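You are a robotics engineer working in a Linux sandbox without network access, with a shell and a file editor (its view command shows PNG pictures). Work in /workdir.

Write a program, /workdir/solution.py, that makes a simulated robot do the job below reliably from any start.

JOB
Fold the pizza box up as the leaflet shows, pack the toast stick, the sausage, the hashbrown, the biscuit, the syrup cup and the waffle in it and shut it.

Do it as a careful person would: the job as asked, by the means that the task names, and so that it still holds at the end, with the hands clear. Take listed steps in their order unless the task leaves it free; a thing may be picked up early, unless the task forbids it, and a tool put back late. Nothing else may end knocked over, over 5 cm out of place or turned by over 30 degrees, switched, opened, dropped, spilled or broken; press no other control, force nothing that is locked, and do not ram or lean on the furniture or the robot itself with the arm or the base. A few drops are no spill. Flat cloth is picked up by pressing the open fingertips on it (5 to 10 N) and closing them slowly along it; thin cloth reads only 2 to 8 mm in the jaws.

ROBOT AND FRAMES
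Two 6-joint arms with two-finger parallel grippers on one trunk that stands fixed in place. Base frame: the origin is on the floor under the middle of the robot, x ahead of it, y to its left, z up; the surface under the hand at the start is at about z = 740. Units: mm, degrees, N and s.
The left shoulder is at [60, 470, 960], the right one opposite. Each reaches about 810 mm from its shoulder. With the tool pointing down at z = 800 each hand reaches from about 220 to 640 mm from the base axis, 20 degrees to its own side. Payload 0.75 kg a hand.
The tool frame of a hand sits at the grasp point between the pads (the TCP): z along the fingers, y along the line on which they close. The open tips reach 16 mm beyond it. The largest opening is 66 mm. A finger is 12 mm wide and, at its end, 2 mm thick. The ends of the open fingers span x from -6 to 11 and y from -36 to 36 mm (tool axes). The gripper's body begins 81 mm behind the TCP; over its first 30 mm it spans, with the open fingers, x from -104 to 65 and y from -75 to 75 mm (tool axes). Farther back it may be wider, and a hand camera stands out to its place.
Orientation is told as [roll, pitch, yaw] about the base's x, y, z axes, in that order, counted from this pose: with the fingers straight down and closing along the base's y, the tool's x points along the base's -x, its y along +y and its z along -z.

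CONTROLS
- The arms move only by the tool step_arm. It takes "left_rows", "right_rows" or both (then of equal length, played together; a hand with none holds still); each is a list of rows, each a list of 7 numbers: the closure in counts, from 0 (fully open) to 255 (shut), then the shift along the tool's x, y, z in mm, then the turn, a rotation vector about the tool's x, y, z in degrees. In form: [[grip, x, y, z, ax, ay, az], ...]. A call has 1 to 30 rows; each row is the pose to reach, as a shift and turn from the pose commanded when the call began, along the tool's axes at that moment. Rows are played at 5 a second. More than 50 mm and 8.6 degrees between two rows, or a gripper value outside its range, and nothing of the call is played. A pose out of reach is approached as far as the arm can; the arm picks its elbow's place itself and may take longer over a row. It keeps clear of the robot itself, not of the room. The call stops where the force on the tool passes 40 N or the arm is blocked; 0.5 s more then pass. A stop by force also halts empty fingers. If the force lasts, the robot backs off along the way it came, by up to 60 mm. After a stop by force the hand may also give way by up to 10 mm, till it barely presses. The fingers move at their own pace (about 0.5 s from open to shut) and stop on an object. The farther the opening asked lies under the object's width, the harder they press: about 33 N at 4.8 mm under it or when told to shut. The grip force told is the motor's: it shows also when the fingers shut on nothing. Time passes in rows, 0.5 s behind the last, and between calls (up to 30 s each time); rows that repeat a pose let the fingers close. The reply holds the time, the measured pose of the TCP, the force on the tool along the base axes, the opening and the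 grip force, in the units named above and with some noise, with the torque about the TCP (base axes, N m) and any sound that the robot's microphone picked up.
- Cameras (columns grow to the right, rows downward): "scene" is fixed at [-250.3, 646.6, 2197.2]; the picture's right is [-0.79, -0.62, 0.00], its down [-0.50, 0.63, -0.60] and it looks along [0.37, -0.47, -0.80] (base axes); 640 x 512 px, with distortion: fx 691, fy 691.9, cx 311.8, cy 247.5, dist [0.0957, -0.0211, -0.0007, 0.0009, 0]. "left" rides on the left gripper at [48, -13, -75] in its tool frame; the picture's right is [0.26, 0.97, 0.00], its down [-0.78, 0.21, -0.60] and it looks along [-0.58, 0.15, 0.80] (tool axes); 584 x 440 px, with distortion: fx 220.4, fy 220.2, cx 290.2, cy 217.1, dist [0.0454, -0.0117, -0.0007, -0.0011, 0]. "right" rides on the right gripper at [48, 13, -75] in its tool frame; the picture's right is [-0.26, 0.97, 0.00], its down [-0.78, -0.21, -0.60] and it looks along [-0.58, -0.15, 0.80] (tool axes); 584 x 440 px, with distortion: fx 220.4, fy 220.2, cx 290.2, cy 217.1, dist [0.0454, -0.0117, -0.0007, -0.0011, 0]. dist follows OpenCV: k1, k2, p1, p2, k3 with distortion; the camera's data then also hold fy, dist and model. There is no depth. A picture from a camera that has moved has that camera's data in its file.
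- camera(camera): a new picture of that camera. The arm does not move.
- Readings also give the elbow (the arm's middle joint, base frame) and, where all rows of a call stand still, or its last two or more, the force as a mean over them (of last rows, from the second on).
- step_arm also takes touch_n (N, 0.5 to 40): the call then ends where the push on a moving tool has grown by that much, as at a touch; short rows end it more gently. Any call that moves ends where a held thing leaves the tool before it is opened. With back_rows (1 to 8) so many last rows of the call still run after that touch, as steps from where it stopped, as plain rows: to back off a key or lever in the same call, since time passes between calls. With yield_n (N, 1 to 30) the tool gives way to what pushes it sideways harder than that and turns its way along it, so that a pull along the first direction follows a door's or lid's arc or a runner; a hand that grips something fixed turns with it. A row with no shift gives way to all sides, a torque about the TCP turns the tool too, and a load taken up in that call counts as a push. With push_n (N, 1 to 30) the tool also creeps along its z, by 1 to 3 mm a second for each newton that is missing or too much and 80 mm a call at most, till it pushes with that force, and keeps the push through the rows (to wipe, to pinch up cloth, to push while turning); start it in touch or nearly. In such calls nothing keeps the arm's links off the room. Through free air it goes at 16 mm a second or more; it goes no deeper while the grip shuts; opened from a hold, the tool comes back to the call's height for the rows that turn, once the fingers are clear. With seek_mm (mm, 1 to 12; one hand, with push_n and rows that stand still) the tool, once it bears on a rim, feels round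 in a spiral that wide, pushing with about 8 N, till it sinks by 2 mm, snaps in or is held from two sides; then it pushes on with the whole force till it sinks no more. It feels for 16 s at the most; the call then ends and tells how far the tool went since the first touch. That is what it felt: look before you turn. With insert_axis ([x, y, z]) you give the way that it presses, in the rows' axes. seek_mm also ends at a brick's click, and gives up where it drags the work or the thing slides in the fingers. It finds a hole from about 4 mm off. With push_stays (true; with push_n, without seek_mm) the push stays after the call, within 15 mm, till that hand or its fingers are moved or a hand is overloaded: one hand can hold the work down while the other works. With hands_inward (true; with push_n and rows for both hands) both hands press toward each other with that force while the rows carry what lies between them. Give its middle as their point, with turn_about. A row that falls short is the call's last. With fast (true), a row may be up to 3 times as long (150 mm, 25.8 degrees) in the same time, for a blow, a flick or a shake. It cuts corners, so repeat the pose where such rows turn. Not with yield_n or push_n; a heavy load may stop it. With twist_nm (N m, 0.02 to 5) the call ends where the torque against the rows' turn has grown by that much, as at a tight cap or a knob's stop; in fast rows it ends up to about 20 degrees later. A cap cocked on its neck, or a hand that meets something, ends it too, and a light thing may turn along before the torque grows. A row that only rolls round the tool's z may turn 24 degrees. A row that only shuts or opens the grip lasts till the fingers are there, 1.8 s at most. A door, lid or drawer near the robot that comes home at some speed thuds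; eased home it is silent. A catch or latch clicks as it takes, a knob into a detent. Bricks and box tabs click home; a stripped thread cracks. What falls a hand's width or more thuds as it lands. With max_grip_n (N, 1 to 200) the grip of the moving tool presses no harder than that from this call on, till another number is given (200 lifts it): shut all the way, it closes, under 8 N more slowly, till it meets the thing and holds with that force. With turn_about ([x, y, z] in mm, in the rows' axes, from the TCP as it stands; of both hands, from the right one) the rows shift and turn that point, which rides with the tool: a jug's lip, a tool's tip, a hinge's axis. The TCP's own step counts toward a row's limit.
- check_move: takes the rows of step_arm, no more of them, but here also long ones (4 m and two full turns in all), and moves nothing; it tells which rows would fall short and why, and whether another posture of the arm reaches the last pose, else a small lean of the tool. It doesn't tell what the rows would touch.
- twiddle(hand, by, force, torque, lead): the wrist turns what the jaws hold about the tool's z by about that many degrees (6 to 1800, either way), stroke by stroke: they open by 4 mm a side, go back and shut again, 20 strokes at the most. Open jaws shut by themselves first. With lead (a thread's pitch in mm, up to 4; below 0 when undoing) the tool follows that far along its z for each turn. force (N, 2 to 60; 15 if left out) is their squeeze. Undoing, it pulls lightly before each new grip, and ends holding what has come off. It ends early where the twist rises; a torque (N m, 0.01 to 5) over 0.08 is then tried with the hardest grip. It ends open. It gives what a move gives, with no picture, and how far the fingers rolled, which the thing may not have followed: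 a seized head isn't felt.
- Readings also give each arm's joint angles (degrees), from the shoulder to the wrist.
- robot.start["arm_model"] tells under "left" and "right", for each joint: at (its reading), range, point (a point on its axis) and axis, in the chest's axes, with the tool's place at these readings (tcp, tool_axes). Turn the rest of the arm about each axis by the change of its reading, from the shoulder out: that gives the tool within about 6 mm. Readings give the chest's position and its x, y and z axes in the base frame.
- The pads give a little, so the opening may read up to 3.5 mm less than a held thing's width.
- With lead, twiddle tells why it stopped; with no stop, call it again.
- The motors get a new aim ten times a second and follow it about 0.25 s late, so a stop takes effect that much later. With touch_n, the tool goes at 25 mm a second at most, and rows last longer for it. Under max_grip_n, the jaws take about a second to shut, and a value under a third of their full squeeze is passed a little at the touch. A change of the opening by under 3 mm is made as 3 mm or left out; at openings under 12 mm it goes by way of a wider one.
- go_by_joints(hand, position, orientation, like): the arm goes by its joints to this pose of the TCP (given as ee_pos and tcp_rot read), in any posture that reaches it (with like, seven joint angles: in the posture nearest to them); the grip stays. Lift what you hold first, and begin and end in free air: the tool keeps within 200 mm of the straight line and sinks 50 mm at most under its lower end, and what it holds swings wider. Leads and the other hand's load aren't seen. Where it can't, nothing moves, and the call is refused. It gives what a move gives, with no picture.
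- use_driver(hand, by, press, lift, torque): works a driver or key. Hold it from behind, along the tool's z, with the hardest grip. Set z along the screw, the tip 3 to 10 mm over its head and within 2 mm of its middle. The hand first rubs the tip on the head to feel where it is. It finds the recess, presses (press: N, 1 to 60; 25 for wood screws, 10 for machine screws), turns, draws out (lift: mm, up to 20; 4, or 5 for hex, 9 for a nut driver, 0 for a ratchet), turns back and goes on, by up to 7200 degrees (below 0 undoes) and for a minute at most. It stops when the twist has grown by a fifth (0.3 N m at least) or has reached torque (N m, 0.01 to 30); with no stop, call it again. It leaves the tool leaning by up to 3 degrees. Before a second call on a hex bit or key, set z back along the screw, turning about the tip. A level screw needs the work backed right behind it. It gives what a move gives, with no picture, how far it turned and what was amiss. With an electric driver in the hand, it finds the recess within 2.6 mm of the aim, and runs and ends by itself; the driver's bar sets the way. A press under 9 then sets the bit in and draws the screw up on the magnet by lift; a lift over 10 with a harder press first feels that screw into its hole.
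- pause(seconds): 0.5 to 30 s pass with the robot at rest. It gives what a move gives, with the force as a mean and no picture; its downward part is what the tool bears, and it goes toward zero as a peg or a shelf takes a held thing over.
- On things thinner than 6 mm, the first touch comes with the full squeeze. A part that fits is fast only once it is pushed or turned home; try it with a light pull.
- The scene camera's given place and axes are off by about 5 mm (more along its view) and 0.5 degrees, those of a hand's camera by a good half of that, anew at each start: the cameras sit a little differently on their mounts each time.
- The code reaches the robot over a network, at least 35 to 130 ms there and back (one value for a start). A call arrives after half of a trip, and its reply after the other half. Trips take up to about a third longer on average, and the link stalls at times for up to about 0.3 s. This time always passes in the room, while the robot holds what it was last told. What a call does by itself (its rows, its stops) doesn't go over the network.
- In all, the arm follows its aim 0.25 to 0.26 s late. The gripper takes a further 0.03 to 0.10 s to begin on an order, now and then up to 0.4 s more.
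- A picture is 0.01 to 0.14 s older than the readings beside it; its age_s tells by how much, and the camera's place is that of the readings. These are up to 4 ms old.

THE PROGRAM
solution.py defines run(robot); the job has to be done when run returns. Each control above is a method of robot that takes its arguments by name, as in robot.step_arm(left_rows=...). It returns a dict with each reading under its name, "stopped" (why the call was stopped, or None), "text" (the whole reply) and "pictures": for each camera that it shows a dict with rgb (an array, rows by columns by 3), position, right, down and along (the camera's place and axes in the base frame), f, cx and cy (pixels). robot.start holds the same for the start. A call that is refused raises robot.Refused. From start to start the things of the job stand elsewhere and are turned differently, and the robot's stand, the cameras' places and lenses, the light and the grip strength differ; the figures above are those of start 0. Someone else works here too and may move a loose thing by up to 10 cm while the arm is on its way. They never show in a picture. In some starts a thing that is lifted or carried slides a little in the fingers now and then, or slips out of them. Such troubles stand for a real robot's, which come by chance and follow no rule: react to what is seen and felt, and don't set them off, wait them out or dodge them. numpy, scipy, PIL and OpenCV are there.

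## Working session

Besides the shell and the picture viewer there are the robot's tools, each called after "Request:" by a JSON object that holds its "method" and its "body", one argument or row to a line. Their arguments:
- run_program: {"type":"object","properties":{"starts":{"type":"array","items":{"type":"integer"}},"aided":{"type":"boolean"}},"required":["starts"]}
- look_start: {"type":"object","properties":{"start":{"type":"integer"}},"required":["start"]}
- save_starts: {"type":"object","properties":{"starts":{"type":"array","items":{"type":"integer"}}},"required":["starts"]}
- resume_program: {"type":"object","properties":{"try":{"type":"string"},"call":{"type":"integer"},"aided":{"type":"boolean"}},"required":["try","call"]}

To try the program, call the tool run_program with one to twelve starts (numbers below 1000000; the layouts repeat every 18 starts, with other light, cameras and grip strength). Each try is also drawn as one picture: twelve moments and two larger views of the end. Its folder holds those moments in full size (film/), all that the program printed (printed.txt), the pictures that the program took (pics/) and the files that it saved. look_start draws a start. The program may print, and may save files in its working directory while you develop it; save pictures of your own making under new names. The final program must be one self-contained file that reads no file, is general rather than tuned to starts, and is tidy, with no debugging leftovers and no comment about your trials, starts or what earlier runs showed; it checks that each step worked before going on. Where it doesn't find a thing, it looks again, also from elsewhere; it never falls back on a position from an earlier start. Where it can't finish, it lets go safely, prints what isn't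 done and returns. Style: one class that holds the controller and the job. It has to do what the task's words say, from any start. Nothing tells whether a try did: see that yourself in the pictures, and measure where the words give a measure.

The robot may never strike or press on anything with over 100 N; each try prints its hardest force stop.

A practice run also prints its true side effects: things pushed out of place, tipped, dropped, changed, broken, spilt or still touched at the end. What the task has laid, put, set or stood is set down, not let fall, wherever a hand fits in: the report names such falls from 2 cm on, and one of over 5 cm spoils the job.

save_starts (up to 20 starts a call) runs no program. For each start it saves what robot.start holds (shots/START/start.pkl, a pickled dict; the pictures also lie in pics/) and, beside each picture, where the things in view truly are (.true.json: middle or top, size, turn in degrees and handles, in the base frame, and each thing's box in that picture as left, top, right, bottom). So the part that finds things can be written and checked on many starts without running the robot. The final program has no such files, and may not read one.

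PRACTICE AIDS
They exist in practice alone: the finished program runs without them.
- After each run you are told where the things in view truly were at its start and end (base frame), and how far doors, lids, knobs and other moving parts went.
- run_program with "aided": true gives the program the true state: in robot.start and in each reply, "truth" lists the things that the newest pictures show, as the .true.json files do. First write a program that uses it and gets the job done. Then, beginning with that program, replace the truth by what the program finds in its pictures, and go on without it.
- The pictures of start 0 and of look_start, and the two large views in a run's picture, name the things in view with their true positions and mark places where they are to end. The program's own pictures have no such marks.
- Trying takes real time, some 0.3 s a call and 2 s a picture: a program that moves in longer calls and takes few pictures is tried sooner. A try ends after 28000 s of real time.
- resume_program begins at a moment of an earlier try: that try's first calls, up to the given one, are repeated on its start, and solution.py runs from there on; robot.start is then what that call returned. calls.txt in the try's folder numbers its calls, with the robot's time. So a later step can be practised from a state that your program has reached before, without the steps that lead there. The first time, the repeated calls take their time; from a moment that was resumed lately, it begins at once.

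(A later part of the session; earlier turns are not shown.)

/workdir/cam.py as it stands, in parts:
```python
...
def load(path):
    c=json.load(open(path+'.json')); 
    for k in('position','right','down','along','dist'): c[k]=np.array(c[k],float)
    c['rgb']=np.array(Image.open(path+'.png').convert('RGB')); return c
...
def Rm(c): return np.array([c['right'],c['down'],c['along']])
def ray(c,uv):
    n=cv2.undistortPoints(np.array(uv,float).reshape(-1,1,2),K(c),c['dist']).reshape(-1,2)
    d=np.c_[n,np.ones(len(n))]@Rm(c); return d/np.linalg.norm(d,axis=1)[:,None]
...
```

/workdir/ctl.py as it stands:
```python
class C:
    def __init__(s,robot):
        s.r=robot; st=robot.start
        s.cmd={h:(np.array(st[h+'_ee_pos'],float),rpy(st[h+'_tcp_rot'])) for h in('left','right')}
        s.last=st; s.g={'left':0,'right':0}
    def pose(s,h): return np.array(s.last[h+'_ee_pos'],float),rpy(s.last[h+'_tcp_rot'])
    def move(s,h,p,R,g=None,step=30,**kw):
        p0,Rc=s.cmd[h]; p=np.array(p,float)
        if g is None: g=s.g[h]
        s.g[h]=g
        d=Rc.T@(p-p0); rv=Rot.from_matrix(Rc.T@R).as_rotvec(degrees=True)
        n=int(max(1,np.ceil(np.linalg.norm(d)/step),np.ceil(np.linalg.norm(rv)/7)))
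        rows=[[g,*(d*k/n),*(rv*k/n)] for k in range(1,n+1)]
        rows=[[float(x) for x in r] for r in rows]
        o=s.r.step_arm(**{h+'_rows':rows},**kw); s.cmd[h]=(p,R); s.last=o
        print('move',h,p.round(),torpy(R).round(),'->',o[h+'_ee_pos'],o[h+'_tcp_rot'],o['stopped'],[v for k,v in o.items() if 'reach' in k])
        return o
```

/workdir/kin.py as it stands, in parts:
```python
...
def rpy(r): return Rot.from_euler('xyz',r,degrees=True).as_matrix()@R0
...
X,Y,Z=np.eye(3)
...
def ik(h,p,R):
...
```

View /workdir/v/a.png

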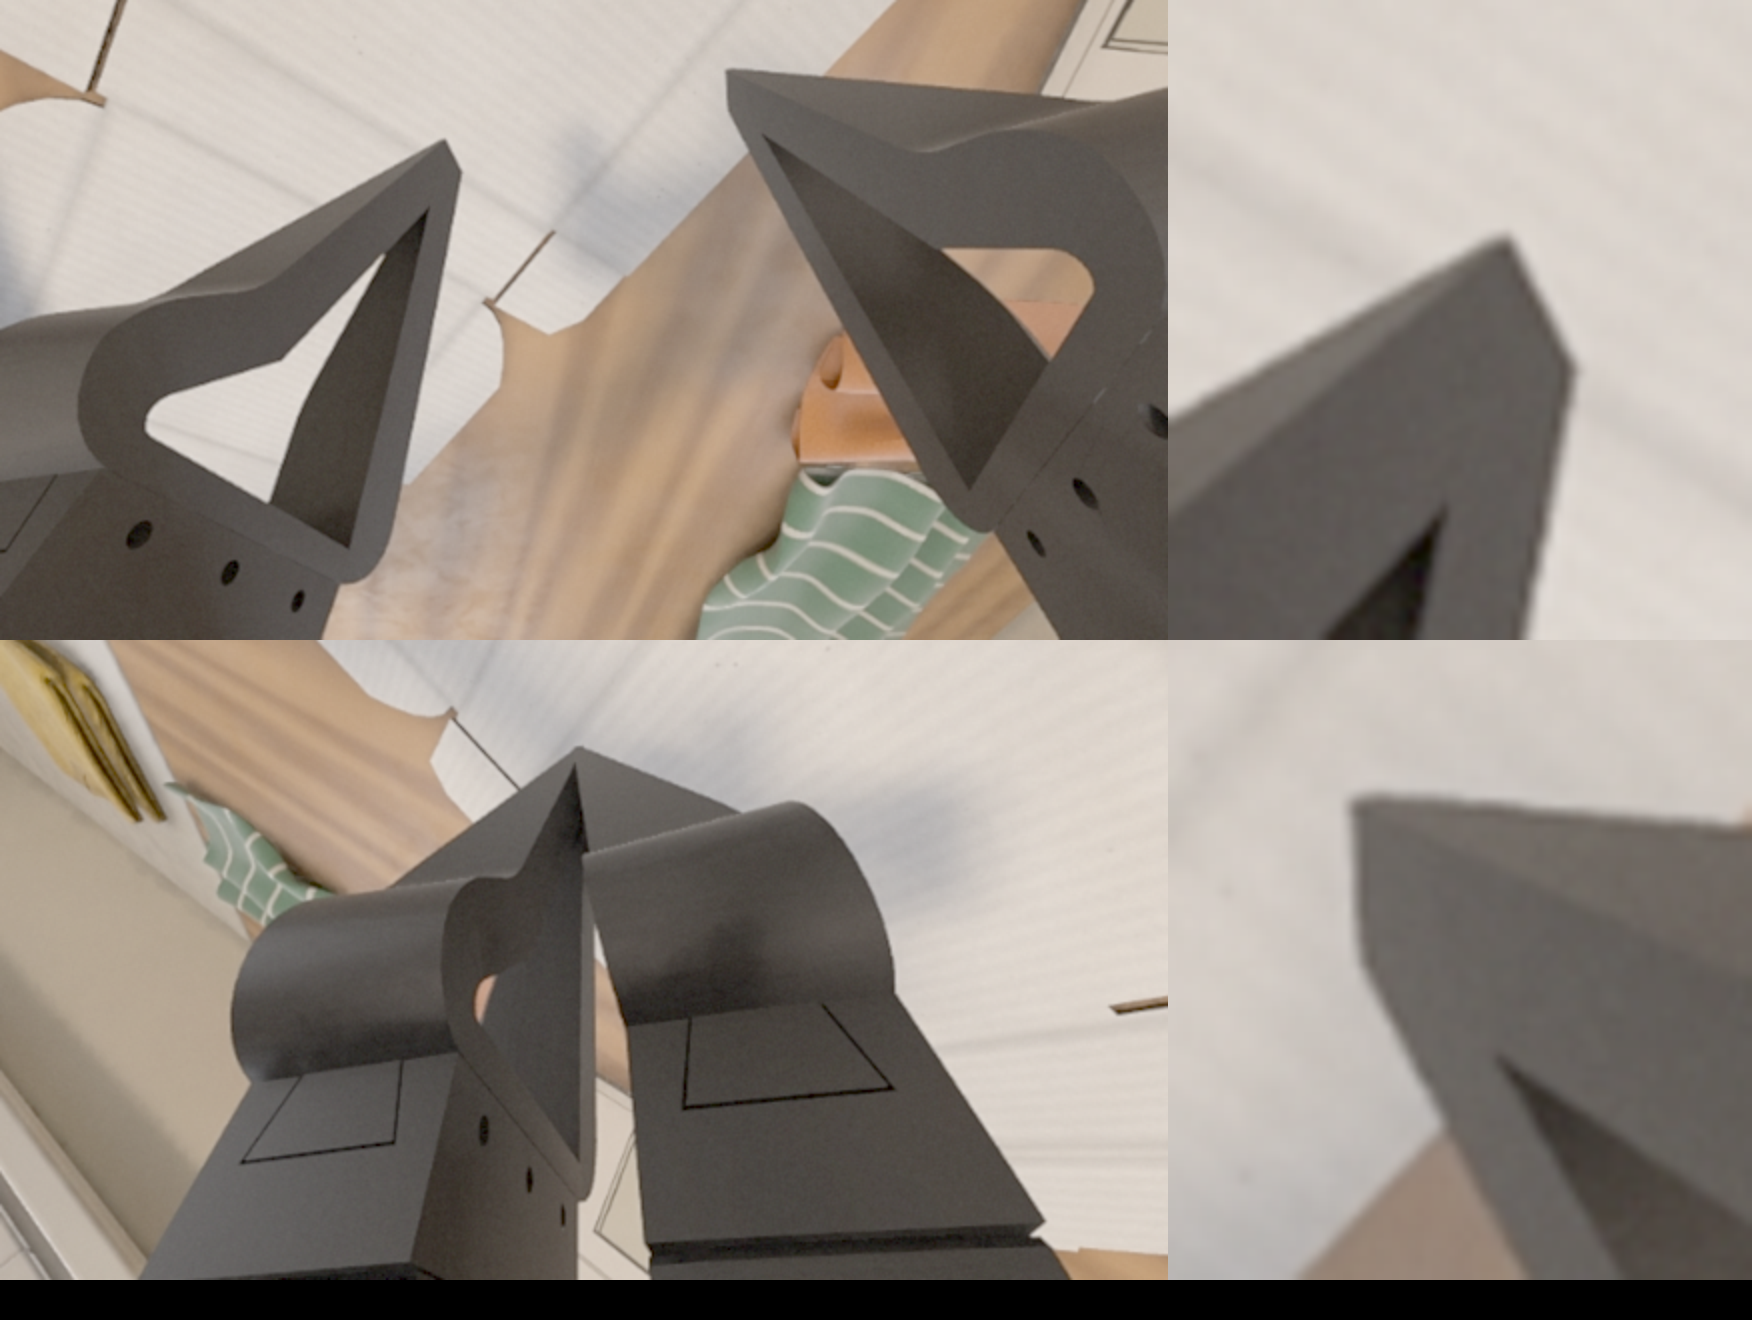

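```bash
cd /workdir; python3 - <<'EOF'
import pickle
from cam import *; from kin import *
np.set_printoptions(suppress=True,precision=1)
st,log=pickle.load(open('runs/005_start1/cal.pkl','rb'))
h,rd,pc,_=log[3]; c=dict(pc['pictures'][h]); pt,Rt=np.array(rd[h+'_ee_pos']),rpy(rd[h+'_tcp_rot'])
c['position']=(c['position']-pt)@Rt
for k in('right','down','along'): c[k]=c[k]@Rt
print(c['position'],Rm(c).round(4).tolist())
o=lambda x,y:(x/2-.25,y/2+120-.25)
cl=lambda x,y:(x/2-.25,(y-640)/2+120-.25)
def tri(a,b,sh):
    da=ray(c,[a])[0];db=ray(c,[b])[0]; pa=c['position']+np.array([0,-sh,0]);pb=c['position']
    t=np.linalg.lstsq(np.c_[da,-db],pb-pa,rcond=None)[0]; return (pa+t[0]*da+pb+t[1]*db)/2,np.linalg.norm(pa+t[0]*da-pb-t[1]*db)
print('tip -y',tri(o(445,140),cl(578,747),-33))
print('tip +y',tri(o(727,70),cl(580,747),33))
print('hole1',tri(o(139,534),cl(484,1130),-33),'hole2',tri(o(230,572),cl(529,1180),-33),'hole3',tri(o(297,601),cl(563,1216),-33))
print('corner',tri(o(103,470),cl(457,1052),-33))
print('knee',tri(o(255,288),cl(516,876),-33))
off=np.array([0,0,0.])
for nm,pts,y in(('-y',[(445,140),(461,172),(388,552),(345,582),(103,470),(78,405),(140,312),(255,288),(428,208),(350,548)],-33),('+y',[(727,70),(729,108),(965,520),(990,530),(1168,300),(1030,130),(925,152)],33)):
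    d=ray(c,[o(*p) for p in pts]); P=c['position']+d*((y-c['position'][1])/d[:,1])[:,None]; print(nm,P.round(1).tolist())
# closed picture: outer corners
for p in [(252,1080),(457,1052),(628,1024),(895,992),(800,802),(585,855),(1045,1222),(650,1243)]:
    d=ray(c,[cl(*p)])[0]; print(p,[ (c['position']+d*(x-c['position'][0])/d[0]).round(1).tolist() for x in (20,25)])
EOF
```

```text
[ 47.1  12.7 -74.8] [[-0.2553, 0.9669, -0.0008], [-0.7756, -0.2053, -0.5969], [-0.5773, -0.1517, 0.8023]]
tip -y (array([ 4.4,  0.8, 18.2]), np.float64(0.2194579277332265))
tip +y (array([ 4.4,  1.2, 18.5]), np.float64(0.1380140670946135))
hole1 (array([  9.6,  -5.3, -59.9]), np.float64(0.08878844841577291)) hole2 (array([ -2.2,  -5.5, -59.9]), np.float64(0.11437839571475826)) hole3 (array([-13.5,  -5.3, -60. ]), np.float64(0.052764542298302256))
corner (array([ 16. ,  -5.6, -56.9]), np.float64(0.18827327154843426))
knee (array([ 17. ,  -2.8, -38. ]), np.float64(0.13356583572416705))
-y [[3.5, -33.0, 19.8], [-6.0, -33.0, 19.6], [-21.0, -33.0, -53.9], [-14.0, -33.0, -58.5], [19.3, -33.0, -58.9], [24.2, -33.0, -56.3], [25.8, -33.0, -48.8], [18.8, -33.0, -40.1], [-0.5, -33.0, -1.9], [-12.8, -33.0, -55.6]]
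+y [[6.9, 33.0, 13.2], [-2.0, 33.0, 13.6], [-5.9, 33.0, -60.0], [-2.5, 33.0, -61.7], [25.9, 33.0, -61.8], [29.5, 33.0, -53.2], [23.7, 33.0, -46.1]]
(252, 1080) [[20.0, -19.5, -58.8], [25.0, -13.5, -61.7]]
(457, 1052) [[20.0, -3.3, -59.1], [25.0, -0.3, -62.0]]
(628, 1024) [[20.0, 8.7, -58.9], [25.0, 9.4, -61.9]]
(895, 992) [[20.0, 24.6, -59.2], [25.0, 22.4, -62.0]]
(800, 802) [[20.0, 26.9, -39.3], [25.0, 24.3, -45.9]]
(585, 855) [[20.0, 6.0, -40.7], [25.0, 7.2, -47.0]]
(1045, 1222) [[20.0, 24.5, -69.4], [25.0, 22.4, -70.4]]
(650, 1243) [[20.0, 8.8, -69.4], [25.0, 9.5, -70.4]]
```

```bash
cd /workdir; python3 - <<'EOF'
import pickle
from cam import *; from kin import *
np.set_printoptions(suppress=True,precision=2,linewidth=200)
for s in (1,16):
  st,log=pickle.load(open(f'runs/005_start{s}/cal.pkl','rb'))
  for hh in('right','left'):
    E=[];Dn=[];Q=[]
    prev=None
    for l in log[1:]:
        if l[0]!=hh: continue
        rd=l[1]; p,R=l[3]; qc=ik(hh,p,R); qm=ik(hh,np.array(rd[hh+'_ee_pos']),rpy(rd[hh+'_tcp_rot']))
        if prev is not None:
            p0,Rc=prev; rv=Rot.from_matrix(Rc.T@R).as_rotvec(); k=.9
            qb=ik(hh,p0+(p-p0)*k,Rc@Rot.from_rotvec(rv*k).as_matrix())
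            E.append(qm-qc);Dn.append(qc-qb);Q.append(qc)
            if s==1 and hh=='right': print(qc.round(0),(qc-qb).round(1),(qm-qc),rd[hh+'_contact_force'])
        prev=(p,R)
    E=np.array(E);Dn=np.array(Dn)
    for nm,m in(('up',Dn>.4),('dn',Dn<-.4)):
        print(s,hh,nm,np.array([E[m[:,j],j].mean() for j in range(6)]),np.array([E[m[:,j],j].std() for j in range(6)]))
EOF
```

```text
[ 69.  57.  53. -31.  80. 107.] [ 1.6  3.6 -5.8 -2.1  1.9  6.5] [-0.19 -0.85  0.53  0.08 -0.23 -0.14] [-1.7, -4.6, 0.4]
[34. 27. 91. 11. 53. 95.] [-4.1 -1.4  1.4  5.5 -0.2 -3.4] [-0.31  0.84 -0.51  0.68  0.57 -0.54] [4.0, 2.6, -1.3]
[ 53.  28.  88.  -5.  45. 117.] [ 1.9  0.6 -1.  -2.1 -0.3  2.4] [-0.14 -0.52  0.18  0.86  0.36 -0.61] [-2.1, -2.6, 0.3]
[ 28.   8. 112.  17.  56.  66.] [-3.  -1.2  1.1  0.9  2.4 -4.5] [-0.32  0.73 -0.02  0.92 -0.35 -0.96] [3.2, 2.1, -1.8]
[ 26.  26. 101.  23.  63. -12.] [ 0.2  1.9 -1.7 -0.4  1.  -6.9] [-0.15 -0.48  0.34  0.96  0.05 -0.33] [-3.3, -1.7, 0.8]
[ 43.  41.  64.  -2.  95. -59.] [ 1.7  1.2 -3.  -2.6  2.  -5.7] [-0.13 -0.09 -0.16  0.51  0.01  0.08] [-1.1, -0.6, 1.2]
[ 30.  26.  94.  -3.  68. -73.] [-1.6 -1.   2.2  0.  -2.3 -1.7] [ 0.01  1.19 -0.31  0.69 -0.13 -0.03] [3.6, 2.3, -1.2]
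[ 65.  14. 115. -31.  65. -20.] [ 3.9  0.2  0.4 -2.2  2.   5.2] [ 0.09  0.07 -0.    0.42 -0.38 -0.41] [1.4, 2.8, -1.9]
[ 39.  24.  93.  -2.  80. -28.] [-2.4  1.4 -2.4  2.6  2.   0.1] [-0.03 -0.71  0.65  0.5  -0.41 -0.45] [-3.1, -2.2, -1.0]
[ 33.  35.  89.   2.  56. -33.] [-0.5  1.2 -0.5  0.6 -2.3 -0.6] [ 0.03 -0.23  0.07  0.61  0.19 -0.44] [-3.2, -1.8, 1.6]
[ 29.   9. 137.  13.  39. -40.] [-0.8 -2.4  4.2  1.3 -1.2 -1.3] [ 0.43  0.98 -0.18  1.02 -0.64 -1.03] [2.5, 1.2, -1.1]
[ 42.  17. 116.  13.  61.  41.] [ 0.7  1.  -2.1  0.9  2.   7. ] [ 0.01 -0.69  0.56  0.32 -0.67 -0.66] [-2.6, -0.9, 0.1]
[ 38.  18. 114.   7.  67.  45.] [-0.4  0.1 -0.3 -0.6  0.6  0.4] [-0.02 -0.6   0.86  0.98 -0.89 -1.  ] [-2.8, -1.8, 0.3]
[ 36.  20. 109.  -4.  65.  95.] [-0.1  0.5 -0.7 -1.2  0.2  5.1] [ 0.09 -0.63  0.39  0.78 -0.31 -0.8 ] [-1.2, -1.5, -0.2]
[ 39.  40.  86.  -7.  87. 123.] [ 0.1  2.1 -2.6  0.   2.4  2.5] [ 0.   -0.63  0.39  0.54 -0.4  -0.55] [-2.9, -2.5, 1.2]
[ 22.  14. 128.  36.  31.  26.] [ -3.3  -0.3   2.4  12.3  -1.2 -18.8] [-0.02  0.83 -0.42  1.33  0.74 -1.25] [3.3, 1.5, -1.8]
[ 65.  12. 127. -43.  32.  94.] [ 4.   0.9 -1.2 -5.   2.9  3.4] [ 0.12 -0.78  0.72 -0.57 -0.59  1.01] [-0.9, -2.1, 1.1]
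[ 70.  47.  71. -35.  61.  77.] [ 0.3  4.2 -7.4  0.5  3.8 -2.2] [-0.39 -0.76  0.71 -0.13 -0.61  0.4 ] [-1.0, -4.5, 0.6]
[ 63.  26. 111. -45.  33. 111.] [-0.8 -1.7  3.4 -1.9 -2.6  3.8] [-0.    0.44 -0.01 -0.16 -0.04  0.25] [1.7, 3.5, -1.3]
[ 47.  11. 129. -22.  36.  90.] [-2.1 -1.3  1.4  2.2  0.6 -2.6] [ 0.46  0.28 -0.22 -0.02 -0.36  0.4 ] [2.1, 2.3, -2.2]
[ 55.  23. 110.  -6.  46. 121.] [ 0.6  1.2 -1.8  1.5  0.7  3.2] [ 0.04 -0.95  0.66 -0.12 -0.52 -0.14] [-1.3, -2.8, -0.5]
[25. 31. 98. 36. 56. 13.] [-2.3  2.4 -3.7  1.7  4.6 -7.6] [-0.03 -0.59  0.68  0.8  -0.24 -0.5 ] [-2.7, -0.4, 0.8]
[44. 49. 50. 25. 72. 78.] [ 1.4  3.5 -7.9 -1.2  3.4  6.6] [ 0.16 -0.52  0.4   0.49 -0.13 -0.03] [-5.0, -4.0, -0.4]
[ 33.  17. 117.  -6.  57.  95.] [-1.7 -1.5  4.6 -3.7 -0.9  2.5] [-0.09  0.94 -0.05  1.09 -0.62 -1.01] [2.2, 2.0, -1.7]
[15. 21. 98. 14. 84. -8.] [-1.   1.7 -3.4  0.7  4.4 -8.4] [ 0.02 -0.27  0.59  0.81 -0.37 -0.38] [-3.0, -1.3, 0.2]
1 right up [-0.   -0.58 -0.21  0.56 -0.38 -0.34] [0.12 0.23 0.18 0.45 0.24 0.55]
1 right dn [ 0.01  0.77  0.45  0.45 -0.08 -0.38] [0.22 0.29 0.25 0.5  0.48 0.51]
1 left up [-0.08  0.4  -0.41 -0.84  0.24  0.04] [0.11 0.38 0.36 0.14 0.35 0.38]
1 left dn [-0.07  1.75 -0.25 -0.61  0.48  0.48] [0.18 0.   0.59 0.34 0.26 0.19]
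16 right up [ 0.   -0.37 -0.25  0.55 -0.22 -0.55] [0.15 0.26 0.26 0.32 0.3  0.43]
16 right dn [ 0.05  0.69  0.39  0.71  0.14 -0.22] [0.17 0.32 0.5  0.46 0.25 0.3 ]
16 left up [-0.    0.23 -0.51 -0.86  0.21  0.18] [0.09 0.5  0.05 0.09 0.57 0.29]
16 left dn [-0.13  1.73 -0.2  -0.68  0.51  0.43] [0.09 0.25 1.2  0.26 0.26 0.22]
```

```bash
cd /workdir; cat > v/t4.py <<'EOF'
import sys; sys.path.insert(0,'/workdir')
from cam import *; from kin import *; from fit0 import pix
import pickle
from scipy.ndimage import map_coordinates
from scipy.optimize import least_squares
np.set_printoptions(suppress=True,precision=2,linewidth=200)
def model(sh):
    # segments ordered so that the finger lies to a known side
    xt,xe,o1,o2=sh
    S=[]
    for sg in(-1,1):
        y=33*sg
        S+=[((3,y,16),(-3,y,16),(0,0,1)),((xt-.3,y,13),((xt+xe)/2,y,-21),(-1,0,0)),((5.3,sg*o1,14),(9,sg*o2,-14),(0,sg,.3))]
    P=[];T=[];N=[]
    for a,b,n in S:
        a=np.array(a,float);b=np.array(b,float)
        for s in np.linspace(0,1,8): P.append(a+(b-a)*s);T.append((b-a)/np.linalg.norm(b-a));N.append(n)
    return np.array(P),np.array(T),np.array(N,float)
obs=[]
sh=np.array([-5,-15,35.7,46.])
for it in range(3):
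  obs=[];offs=[]
  for i in range(18):
    st=pickle.load(open(f'shots/{i}/start.pkl','rb'))
    for h in('left','right'):
        c=st['pictures'][h]; pt,Rt=np.array(st[h+'_ee_pos']),rpy(st[h+'_tcp_rot'])
        Rc=Rt.T@Rm(c).T; pc0=(c['position']-pt)@Rt; pc=pc0.copy()
        G=np.log(cv2.GaussianBlur(c['rgb'][...,0].astype(np.float32),(0,0),.7)+10); G=cv2.GaussianBlur(c['rgb'][...,0].astype(np.float32),(0,0),.7)
        P,T,N=model(sh)
        for rg in(16,10,5,3):
            u=pix(c,(P-pc)@Rc);t=pix(c,(P+T-pc)@Rc)-u;t/=np.linalg.norm(t,axis=1)[:,None];n=np.c_[-t[:,1],t[:,0]]
            n*=np.sign((n*(pix(c,(P+N-pc)@Rc)-u)).sum(1))[:,None]
            s=np.arange(-rg-2,rg+2.01,.25); xy=u[:,None]+s[None,:,None]*n[:,None]
            b=map_coordinates(G,[xy[...,1],xy[...,0]],order=1)
            g=(b[:,12:-4]-b[:,4:-12])*(b[:,:-16]<60); k=g.argmax(1); okk=g.max(1)>12
            tgt=u+s[8:-8][k][:,None]*n
            r=least_squares(lambda x:np.r_[(((pix(c,(P-pc0-x)@Rc)-tgt)*n).sum(1))[okk],x/5],pc-pc0,loss='cauchy',f_scale=max(.5,rg/5))
            pc=pc0+r.x
        obs.append((c,Rc,pc0,tgt,n,okk)); offs.append(r.x)
        if it==2 and i<6: print(i,h,pc0,r.x,okk.sum(),np.median(np.abs(r.fun)).round(2))
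  def f(x):
    P,_,_=model(x[:4]); X=x[4:].reshape(-1,3)
    return np.r_[np.concatenate([(((pix(c,(P-pc0-o)@Rc)-tgt)*n).sum(1))[okk] for (c,Rc,pc0,tgt,n,okk),o in zip(obs,X)]),X.ravel()/3]
  r=least_squares(f,np.r_[sh,np.ravel(offs)],loss='cauchy',f_scale=.5); sh=r.x[:4]; X=r.x[4:].reshape(-1,3)
  print(sh,X.mean(0),X.std(0),np.median(np.abs(r.fun)))
EOF
python3 v/t4.py
```

```text
[ -6.02 -12.71  34.62  50.08] [-3.75  0.39 -1.34] [2.86 1.75 4.1 ] 0.28061293670282994
[ -6.09 -12.79  33.69  51.51] [-4.01  0.36 -1.56] [2.85 1.66 3.81] 0.29250406365074544
0 left [ 49.03 -14.26 -74.67] [-7.5   1.78  1.04] 40 0.23
0 right [ 49.31  13.2  -74.71] [-3.2  -1.59 -0.37] 48 0.26
1 left [ 46.62 -12.67 -74.66] [ 0.18 -0.   -4.06] 36 0.49
1 right [ 47.81  11.78 -74.3 ] [-1.01  0.05 -3.04] 48 0.2
2 left [ 49.56 -13.8  -74.73] [-1.66  0.39 -6.14] 28 0.27
2 right [ 49.51  13.35 -74.55] [-8.71  1.09  1.9 ] 23 0.55
3 left [ 47.17 -13.81 -74.95] [-1.77 -1.78 -7.43] 36 0.31
3 right [ 48.75  12.11 -74.74] [-6.25  1.63 -1.49] 46 0.33
4 left [ 46.52 -13.39 -73.56] [-0.1   0.35 -9.  ] 40 0.41
4 right [ 48.71  12.27 -74.43] [-5.66 -0.48  2.14] 45 0.23
5 left [ 46.8  -13.25 -74.76] [-3.12 -0.9  -0.85] 42 0.35
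5 right [ 48.64  11.44 -74.93] [-3.55  1.27 -1.79] 47 0.28
[ -6.15 -12.78  33.35  51.65] [-4.1   0.31 -1.56] [2.96 1.61 3.83] 0.26869424477395526
```

```bash
cd /workdir; python3 - <<'EOF'
s=open('v/t4.py').read()
s=s.replace("xt,xe,o1,o2=sh","xt,xe,o1,o2,zt,x1,x2=sh")
s=s.replace("S+=[((3,y,16),(-3,y,16),(0,0,1)),((xt-.3,y,13),((xt+xe)/2,y,-21),(-1,0,0)),((5.3,sg*o1,14),(9,sg*o2,-14),(0,sg,.3))]","S+=[((5.5,y,zt),(-.5,y,zt),(0,0,1)),((xt,y,13),(xe,y,-40),(-1,0,0)),((x1,sg*o1,13),(x2,sg*o2,-10),(0,sg,.3))]")
s=s.replace("sh=np.array([-5,-15,35.7,46.])","sh=np.array([-3,-9,35.,46.,16,8,12])")
s=s.replace("x[:4]","x[:7]").replace("x[4:]","x[7:]").replace("X.ravel()/3]","X.ravel()/8,X.mean(0)*20]")
open('v/t4.py','w').write(s)
EOF
python3 v/t4.py
```

```text
[-2.5  -6.84 38.03 47.06 17.6   8.87 13.79] [ 0.    0.29 -0.  ] [3.14 1.59 3.93] 0.2513212954117091
[-2.57 -6.67 37.42 47.08 17.69  9.11 13.81] [ 0.    0.31 -0.  ] [3.13 1.59 4.05] 0.24344867370259787
0 left [ 49.03 -14.26 -74.67] [-3.32  1.74  2.58] 37 0.23
0 right [ 49.31  13.2  -74.71] [ 0.85 -1.51  1.26] 45 0.22
1 left [ 46.62 -12.67 -74.66] [ 4.01 -0.08 -2.14] 37 0.43
1 right [ 47.81  11.78 -74.3 ] [ 3.06  0.08 -1.32] 44 0.23
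2 left [ 49.56 -13.8  -74.73] [ 3.47  0.8  -7.11] 28 0.25
2 right [ 49.51  13.35 -74.55] [-8.14  0.01  5.46] 37 0.3
3 left [ 47.17 -13.81 -74.95] [ 2.22 -1.84 -5.37] 37 0.4
3 right [ 48.75  12.11 -74.74] [-2.1   1.59  0.31] 44 0.23
4 left [ 46.52 -13.39 -73.56] [ 3.93  0.32 -7.34] 38 0.28
4 right [ 48.71  12.27 -74.43] [-1.47 -0.44  3.71] 44 0.23
5 left [ 46.8  -13.25 -74.76] [ 0.89 -0.89  1.01] 37 0.21
5 right [ 48.64  11.44 -74.93] [ 0.51  1.25 -0.05] 44 0.25
[-2.56 -6.64 37.62 46.91 17.67  9.05 13.88] [ 0.    0.31 -0.  ] [3.14 1.58 4.06] 0.24084275103401764
```

```bash
cd /workdir; cat > job.py <<'EOF'
import pickle,os
def run(robot):
    print(os.getcwd(), os.path.exists('/workdir/kin.py'))
    c=C(robot); log=[]
    rng=np.random.default_rng(1)
    import builtins
    pr=builtins.print; builtins.print=lambda *a:None
    for h,P,O in (('right',[400,-250,800],[0,0,20]),('right',[520,-150,800],[0,-30,30]),('right',[280,-500,800],[0,0,0]),('left',[380,-100,800],[0,-40,-60]),('left',[380,150,820],[0,0,-40])):
        o=robot.go_by_joints(hand=h,position=P,orientation=O); c.cmd[h]=(np.array(P,float),rpy(O)); 
        log.append((h,c.cmd[h],o))
        for n in range(36):
            a=rng.choice([3,8,20])
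            p=np.array(P)+rng.normal(0,a,3).clip(-20,20)*[1,1,1]; R=Rot.from_rotvec(rng.normal(0,a/8,3),degrees=True).as_matrix()@rpy(O)
            o=c.move(h,p,R,step=10); log.append((h,c.cmd[h],o))
            if n%9==0: o=robot.pause(seconds=1); log.append((h,c.cmd[h],o))
        if P[0]==280: robot.go_by_joints(hand=h,position=[280,-500,950],orientation=O)
    builtins.print=pr
    print(log[0][2]['text'][-300:])
    pickle.dump(log,open('fr.pkl','wb'))
EOF
cat kin.py ctl.py job.py > solution.py
```

```text
(no output)
```

Request:
{"method": "run_program", "body": {
  "starts": [0]
}}

```text
start 0: the program ran to its end; ended at 240 s after 206 calls; force stops 0; side effects: none; picture: runs/006_start0/film.png
truly, at the start (base frame, mm): pizza box middle [385.0, -298.0, 741.0], turned 172.0 degrees; toast stick middle [312.0, 92.0, 762.0], turned -100.0 degrees; pizza box inside top [384.0, -300.0, 743.0], turned 172.0 degrees; sausage middle [373.0, 90.0, 762.0], turned -105.0 degrees; hashbrown middle [458.0, 108.0, 760.0], turned -14.0 degrees; biscuit middle [440.0, 20.0, 764.0], turned -102.0 degrees; syrup cup middle [552.0, 89.0, 763.0], turned -102.0 degrees; waffle middle [526.0, 3.0, 760.0], turned -99.0 degrees; serving board middle [425.0, 69.0, 746.0], turned -102.0 degrees; pizza box front wall middle [403.0, -171.0, 741.0], turned to -0.0 degrees (shut 90.0, open 0.0); pizza box wall top middle [408.0, -142.0, 741.0], turned to -0.0 degrees (shut 90.0, open 0.0); pizza box inner wall middle [412.0, -113.0, 741.0], turned to 0.0 degrees (shut 90.0, open 0.0); pizza box right front ear middle [282.0, -154.0, 741.0], turned to -0.0 degrees (shut 90.0, open 0.0); pizza box right side middle [263.0, -280.0, 741.0], turned to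 0.0 degrees (shut 90.0, open 0.0); pizza box left front ear middle [525.0, -190.0, 741.0], turned to -0.0 degrees (shut 90.0, open 0.0); pizza box left side middle [506.0, -316.0, 741.0], turned to 0.0 degrees (shut 90.0, open 0.0)
truly, at the end (base frame, mm): pizza box middle [384.0, -294.0, 742.0], turned 172.0 degrees; toast stick middle [314.0, 116.0, 762.0], turned -101.0 degrees; pizza box inside top [383.0, -295.0, 743.0], turned 172.0 degrees; sausage middle [375.0, 111.0, 762.0], turned -106.0 degrees; hashbrown middle [460.0, 129.0, 760.0], turned -18.0 degrees; biscuit middle [452.0, 53.0, 764.0], turned -145.0 degrees; syrup cup middle [553.0, 101.0, 763.0], turned -103.0 degrees; waffle middle [524.0, 18.0, 760.0], turned -101.0 degrees; serving board middle [426.0, 90.0, 746.0], turned -103.0 degrees; pizza box right lid wing middle [235.0, -529.0, 741.0], turned to 0.0 degrees (shut 90.0, open 0.0); pizza box lid middle [347.0, -542.0, 741.0], turned to 0.0 degrees (shut 90.0, open 0.0); pizza box right back ear middle [243.0, -402.0, 742.0], turned to 0.0 degrees (shut 90.0, open 0.0); pizza box back wall middle [365.0, -421.0, 741.0], turned to 0.0 degrees (shut 90.0, open 0.0); pizza box lid flap middle [330.0, -659.0, 741.0], turned to 0.0 degrees (shut 90.0, open 0.0); pizza box left lid wing middle [459.0, -562.0, 741.0], turned to -0.0 degrees (shut 90.0, open 0.0); pizza box inner wall middle [411.0, -108.0, 741.0], turned to 0.1 degrees (shut 90.0, open 0.0)
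truly, parts that move: pizza box front wall turns from 90 (shut) to 0 (open) degrees: -0 at the start, -0.1 to -0 on the way, -0.1 at the end; pizza box wall top turns from 90 (shut) to 0 (open) degrees: -0 at the start, -0 to -0 on the way, 0 at the end; pizza box inner wall turns from 90 (shut) to 0 (open) degrees: 0 at the start, 0 to 0.1 on the way, 0.1 at the end; pizza box right front ear turns from 90 (shut) to 0 (open) degrees: -0 at the start, -0 to -0 on the way, 0 at the end; pizza box right side turns from 90 (shut) to 0 (open) degrees: 0 at the start, 0 to 0 on the way, 0 at the end; pizza box left front ear turns from 90 (shut) to 0 (open) degrees: -0 at the start, -0 to -0 on the way, 0 at the end; pizza box left side turns from 90 (shut) to 0 (open) degrees: 0 at the start, 0 to 0 on the way, 0 at the end; pizza box back wall turns from 90 (shut) to 0 (open) degrees: -0 at the start, -0 to -0 on the way, 0 at the end
/workdir/runs/006_start0 True
orce: [0.7, 0.7, 1.6]
right_ft_torque: [-0.06, 0.03, 0.01]
right_width: 66.0
right_gripper_force: 0.1
right_joint angles: [33.1, 26.2, 0.0, 106.8, 0.0, 47.4, 12.9]
right_elbow: [216.1, -369.0, 1203.1]
chest position: [-0.0, -0.0, 960.0]
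chest axes: [[1.0, 0.0, 0.0], [0.0, 1.0, 0.0], [0.0, 0.0, 1.0]]
```

```bash
cd /workdir; cat > v/t5.py <<'EOF'
import sys; sys.path.insert(0,'/workdir')
from kin import *
import pickle
np.set_printoptions(suppress=True,precision=2,linewidth=200)
log=pickle.load(open(sys.argv[1],'rb'))
for b in range(5):
    L=log[b*41:(b+1)*41]; h=L[0][0]
    qc=np.array([ik(h,*l[1]) for l in L]); qm=np.array([ik(h,np.array(l[2][h+'_ee_pos']),rpy(l[2][h+'_tcp_rot'])) for l in L])
    E=(qm-qc)[1:]; D=np.diff(qm,axis=0)
    print(h,qc[0].round(),'first',qm[0]-qc[0],'pause',np.abs(D[[1,11,21,31]]).max(0))
    for nm,m in(('up',D>.15),('dn',D<-.15)):
        print('  ',nm,np.array([E[m[:,j],j].mean() for j in range(6)]),np.array([E[m[:,j],j].std() for j in range(6)]))
    if b==0:
        for d,e in list(zip(D,E))[:24]: print(d,e)
EOF
python3 v/t5.py runs/006_start0/fr.pkl
```

```text
right [ 33.  26. 107.   0.  47.  13.] first [ 0.21  0.18 -0.05 -0.04  0.18  0.13] pause [0.07 0.14 0.2  0.17 0.13 0.19]
   up [-0.14  0.22 -0.15 -0.18 -0.24 -0.14] [0.08 0.1  0.12 0.18 0.21 0.22]
   dn [0.16 1.71 0.79 0.23 0.28 0.2 ] [0.09 0.08 0.16 0.15 0.15 0.21]
[-0.71  2.36 -0.72  1.14 -0.69 -0.99] [ 0.17  0.3   0.68 -0.29  0.38  0.24]
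[-0.05  0.05 -0.13  0.13  0.06 -0.14] [ 0.13  0.36  0.55 -0.16  0.44  0.1 ]
[ 0.12 -0.16 -0.19 -0.66  1.79  0.98] [-0.26  1.76  0.76  0.14 -0.29 -0.3 ]
[ 1.51 -1.03  1.52 -1.23 -1.8   1.85] [-0.12  1.76 -0.15  0.28  0.23 -0.27]
[-0.66 -5.9   5.61 -2.07 -6.25  4.99] [ 0.17  1.66 -0.11  0.19  0.22 -0.28]
[-0.3   4.3  -4.61  3.09  5.73 -6.76] [ 0.17  0.37  0.57 -0.25  0.09  0.4 ]
[ 0.04  1.52 -3.82 -1.99  1.73  1.08] [ 0.15  0.21  1.    0.15 -0.44  0.15]
[ 0.4  -0.98  4.86  0.05 -1.42  0.39] [ 0.03  1.6   0.01 -0.41  0.08  0.3 ]
[-1.45  0.02 -1.09  2.81  0.68 -2.47] [ 0.08  1.35  0.82 -0.02 -0.22  0.06]
[ 1.5   0.85 -0.18 -0.2  -1.58  2.32] [-0.16  0.29  0.67 -0.01  0.41  0.1 ]
[ 1.65 -1.3   0.62 -5.66  0.31  3.93] [-0.14  1.65 -0.02  0.36 -0.42 -0.02]
[-0.03 -0.1   0.1  -0.   -0.01 -0.13] [-0.17  1.56  0.07  0.36 -0.43 -0.14]
[-1.81  3.09 -2.74  5.47  0.9  -5.24] [ 0.29  0.12  0.95 -0.37 -0.24  0.35]
[-0.1  -1.55  1.17 -0.35  0.12  0.64] [-0.02  1.71 -0.09  0.21  0.13 -0.12]
[ 1.43  0.02 -0.01 -2.75  0.2   1.91] [-0.24  1.54  0.42  0.49 -0.27 -0.48]
[-4.85  0.02 -1.11  4.01  0.88 -8.97] [ 0.2   0.48  0.91 -0.3  -0.45  0.38]
[ 3.65 -0.3   0.02 -3.95  1.72  8.54] [-0.21  1.84  0.03  0.36 -0.14 -0.33]
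[ 0.18 -0.2   3.18  2.88 -4.65 -2.42] [-0.14  1.58 -0.22 -0.24  0.44  0.09]
[-1.37  0.05 -1.33  0.15  0.95 -0.66] [ 0.04  0.61  0.54  0.1   0.13 -0.09]
[ 0.09 -0.16 -0.43 -0.59  1.8   1.1 ] [-0.24  1.64  0.89  0.2  -0.41 -0.3 ]
[ 2.87 -1.55  0.68 -3.47 -0.38  3.94] [-0.26  1.88 -0.31  0.43  0.39 -0.42]
[ 0.07 -0.14  0.2  -0.17 -0.13  0.19] [-0.2   1.74 -0.11  0.26  0.26 -0.23]
[-4.66  3.7  -3.04  3.25 -1.45 -5.97] [ 0.2   0.25  0.68 -0.24  0.11  0.27]
[ 1.03 -1.85  1.44 -1.61  0.27  2.54] [-0.19  1.74 -0.07  0.33 -0.26 -0.39]
right [36. 37. 92. -8. 21. 13.] first [-0.09  0.25  0.75  0.19  0.81  0.06] pause [0.04 0.05 0.23 0.17 0.21 0.26]
   up [-0.19  0.42 -0.07 -0.1  -0.15 -0.45] [0.08 0.44 0.14 0.4  0.22 0.43]
   dn [ 0.13  2.01  0.88  0.45  0.32 -0.  ] [0.08 0.11 0.25 0.4  0.21 0.51]
right [ -8.   2. 148.   0.  31.  -8.] first [ 0.13  1.12 -0.2   0.03 -0.31 -0.3 ] pause [0.11 0.13 0.15 0.2  0.23 0.24]
   up [-0.15  0.08 -0.2  -0.16 -0.34 -0.03] [0.17 0.11 0.16 0.27 0.23 0.53]
   dn [0.29 0.93 0.7  0.13 0.3  0.27] [0.12 0.25 0.1  0.37 0.21 0.36]
left [61. 50. 71. -2. 19.  2.] first [-0.06  0.47  0.56 -0.22  0.58  0.48] pause [0.04 0.06 0.18 0.46 0.2  0.56]
   up [-0.11  0.41 -0.09 -0.3  -0.24 -0.07] [0.07 0.09 0.2  0.57 0.3  0.56]
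   dn [0.18 2.13 0.99 0.17 0.4  0.25] [0.14 0.45 0.3  0.51 0.25 0.62]
left [45. 31. 94. -0. 56.  5.] first [ 0.02  1.94 -0.14  0.03 -0.3  -0.2 ] pause [0.03 0.1  0.09 0.11 0.11 0.11]
   up [-0.1   0.3  -0.08 -0.17 -0.15 -0.16] [0.09 0.12 0.18 0.2  0.23 0.23]
   dn [0.15 1.84 0.81 0.18 0.29 0.11] [0.09 0.09 0.22 0.2  0.16 0.2 ]
```

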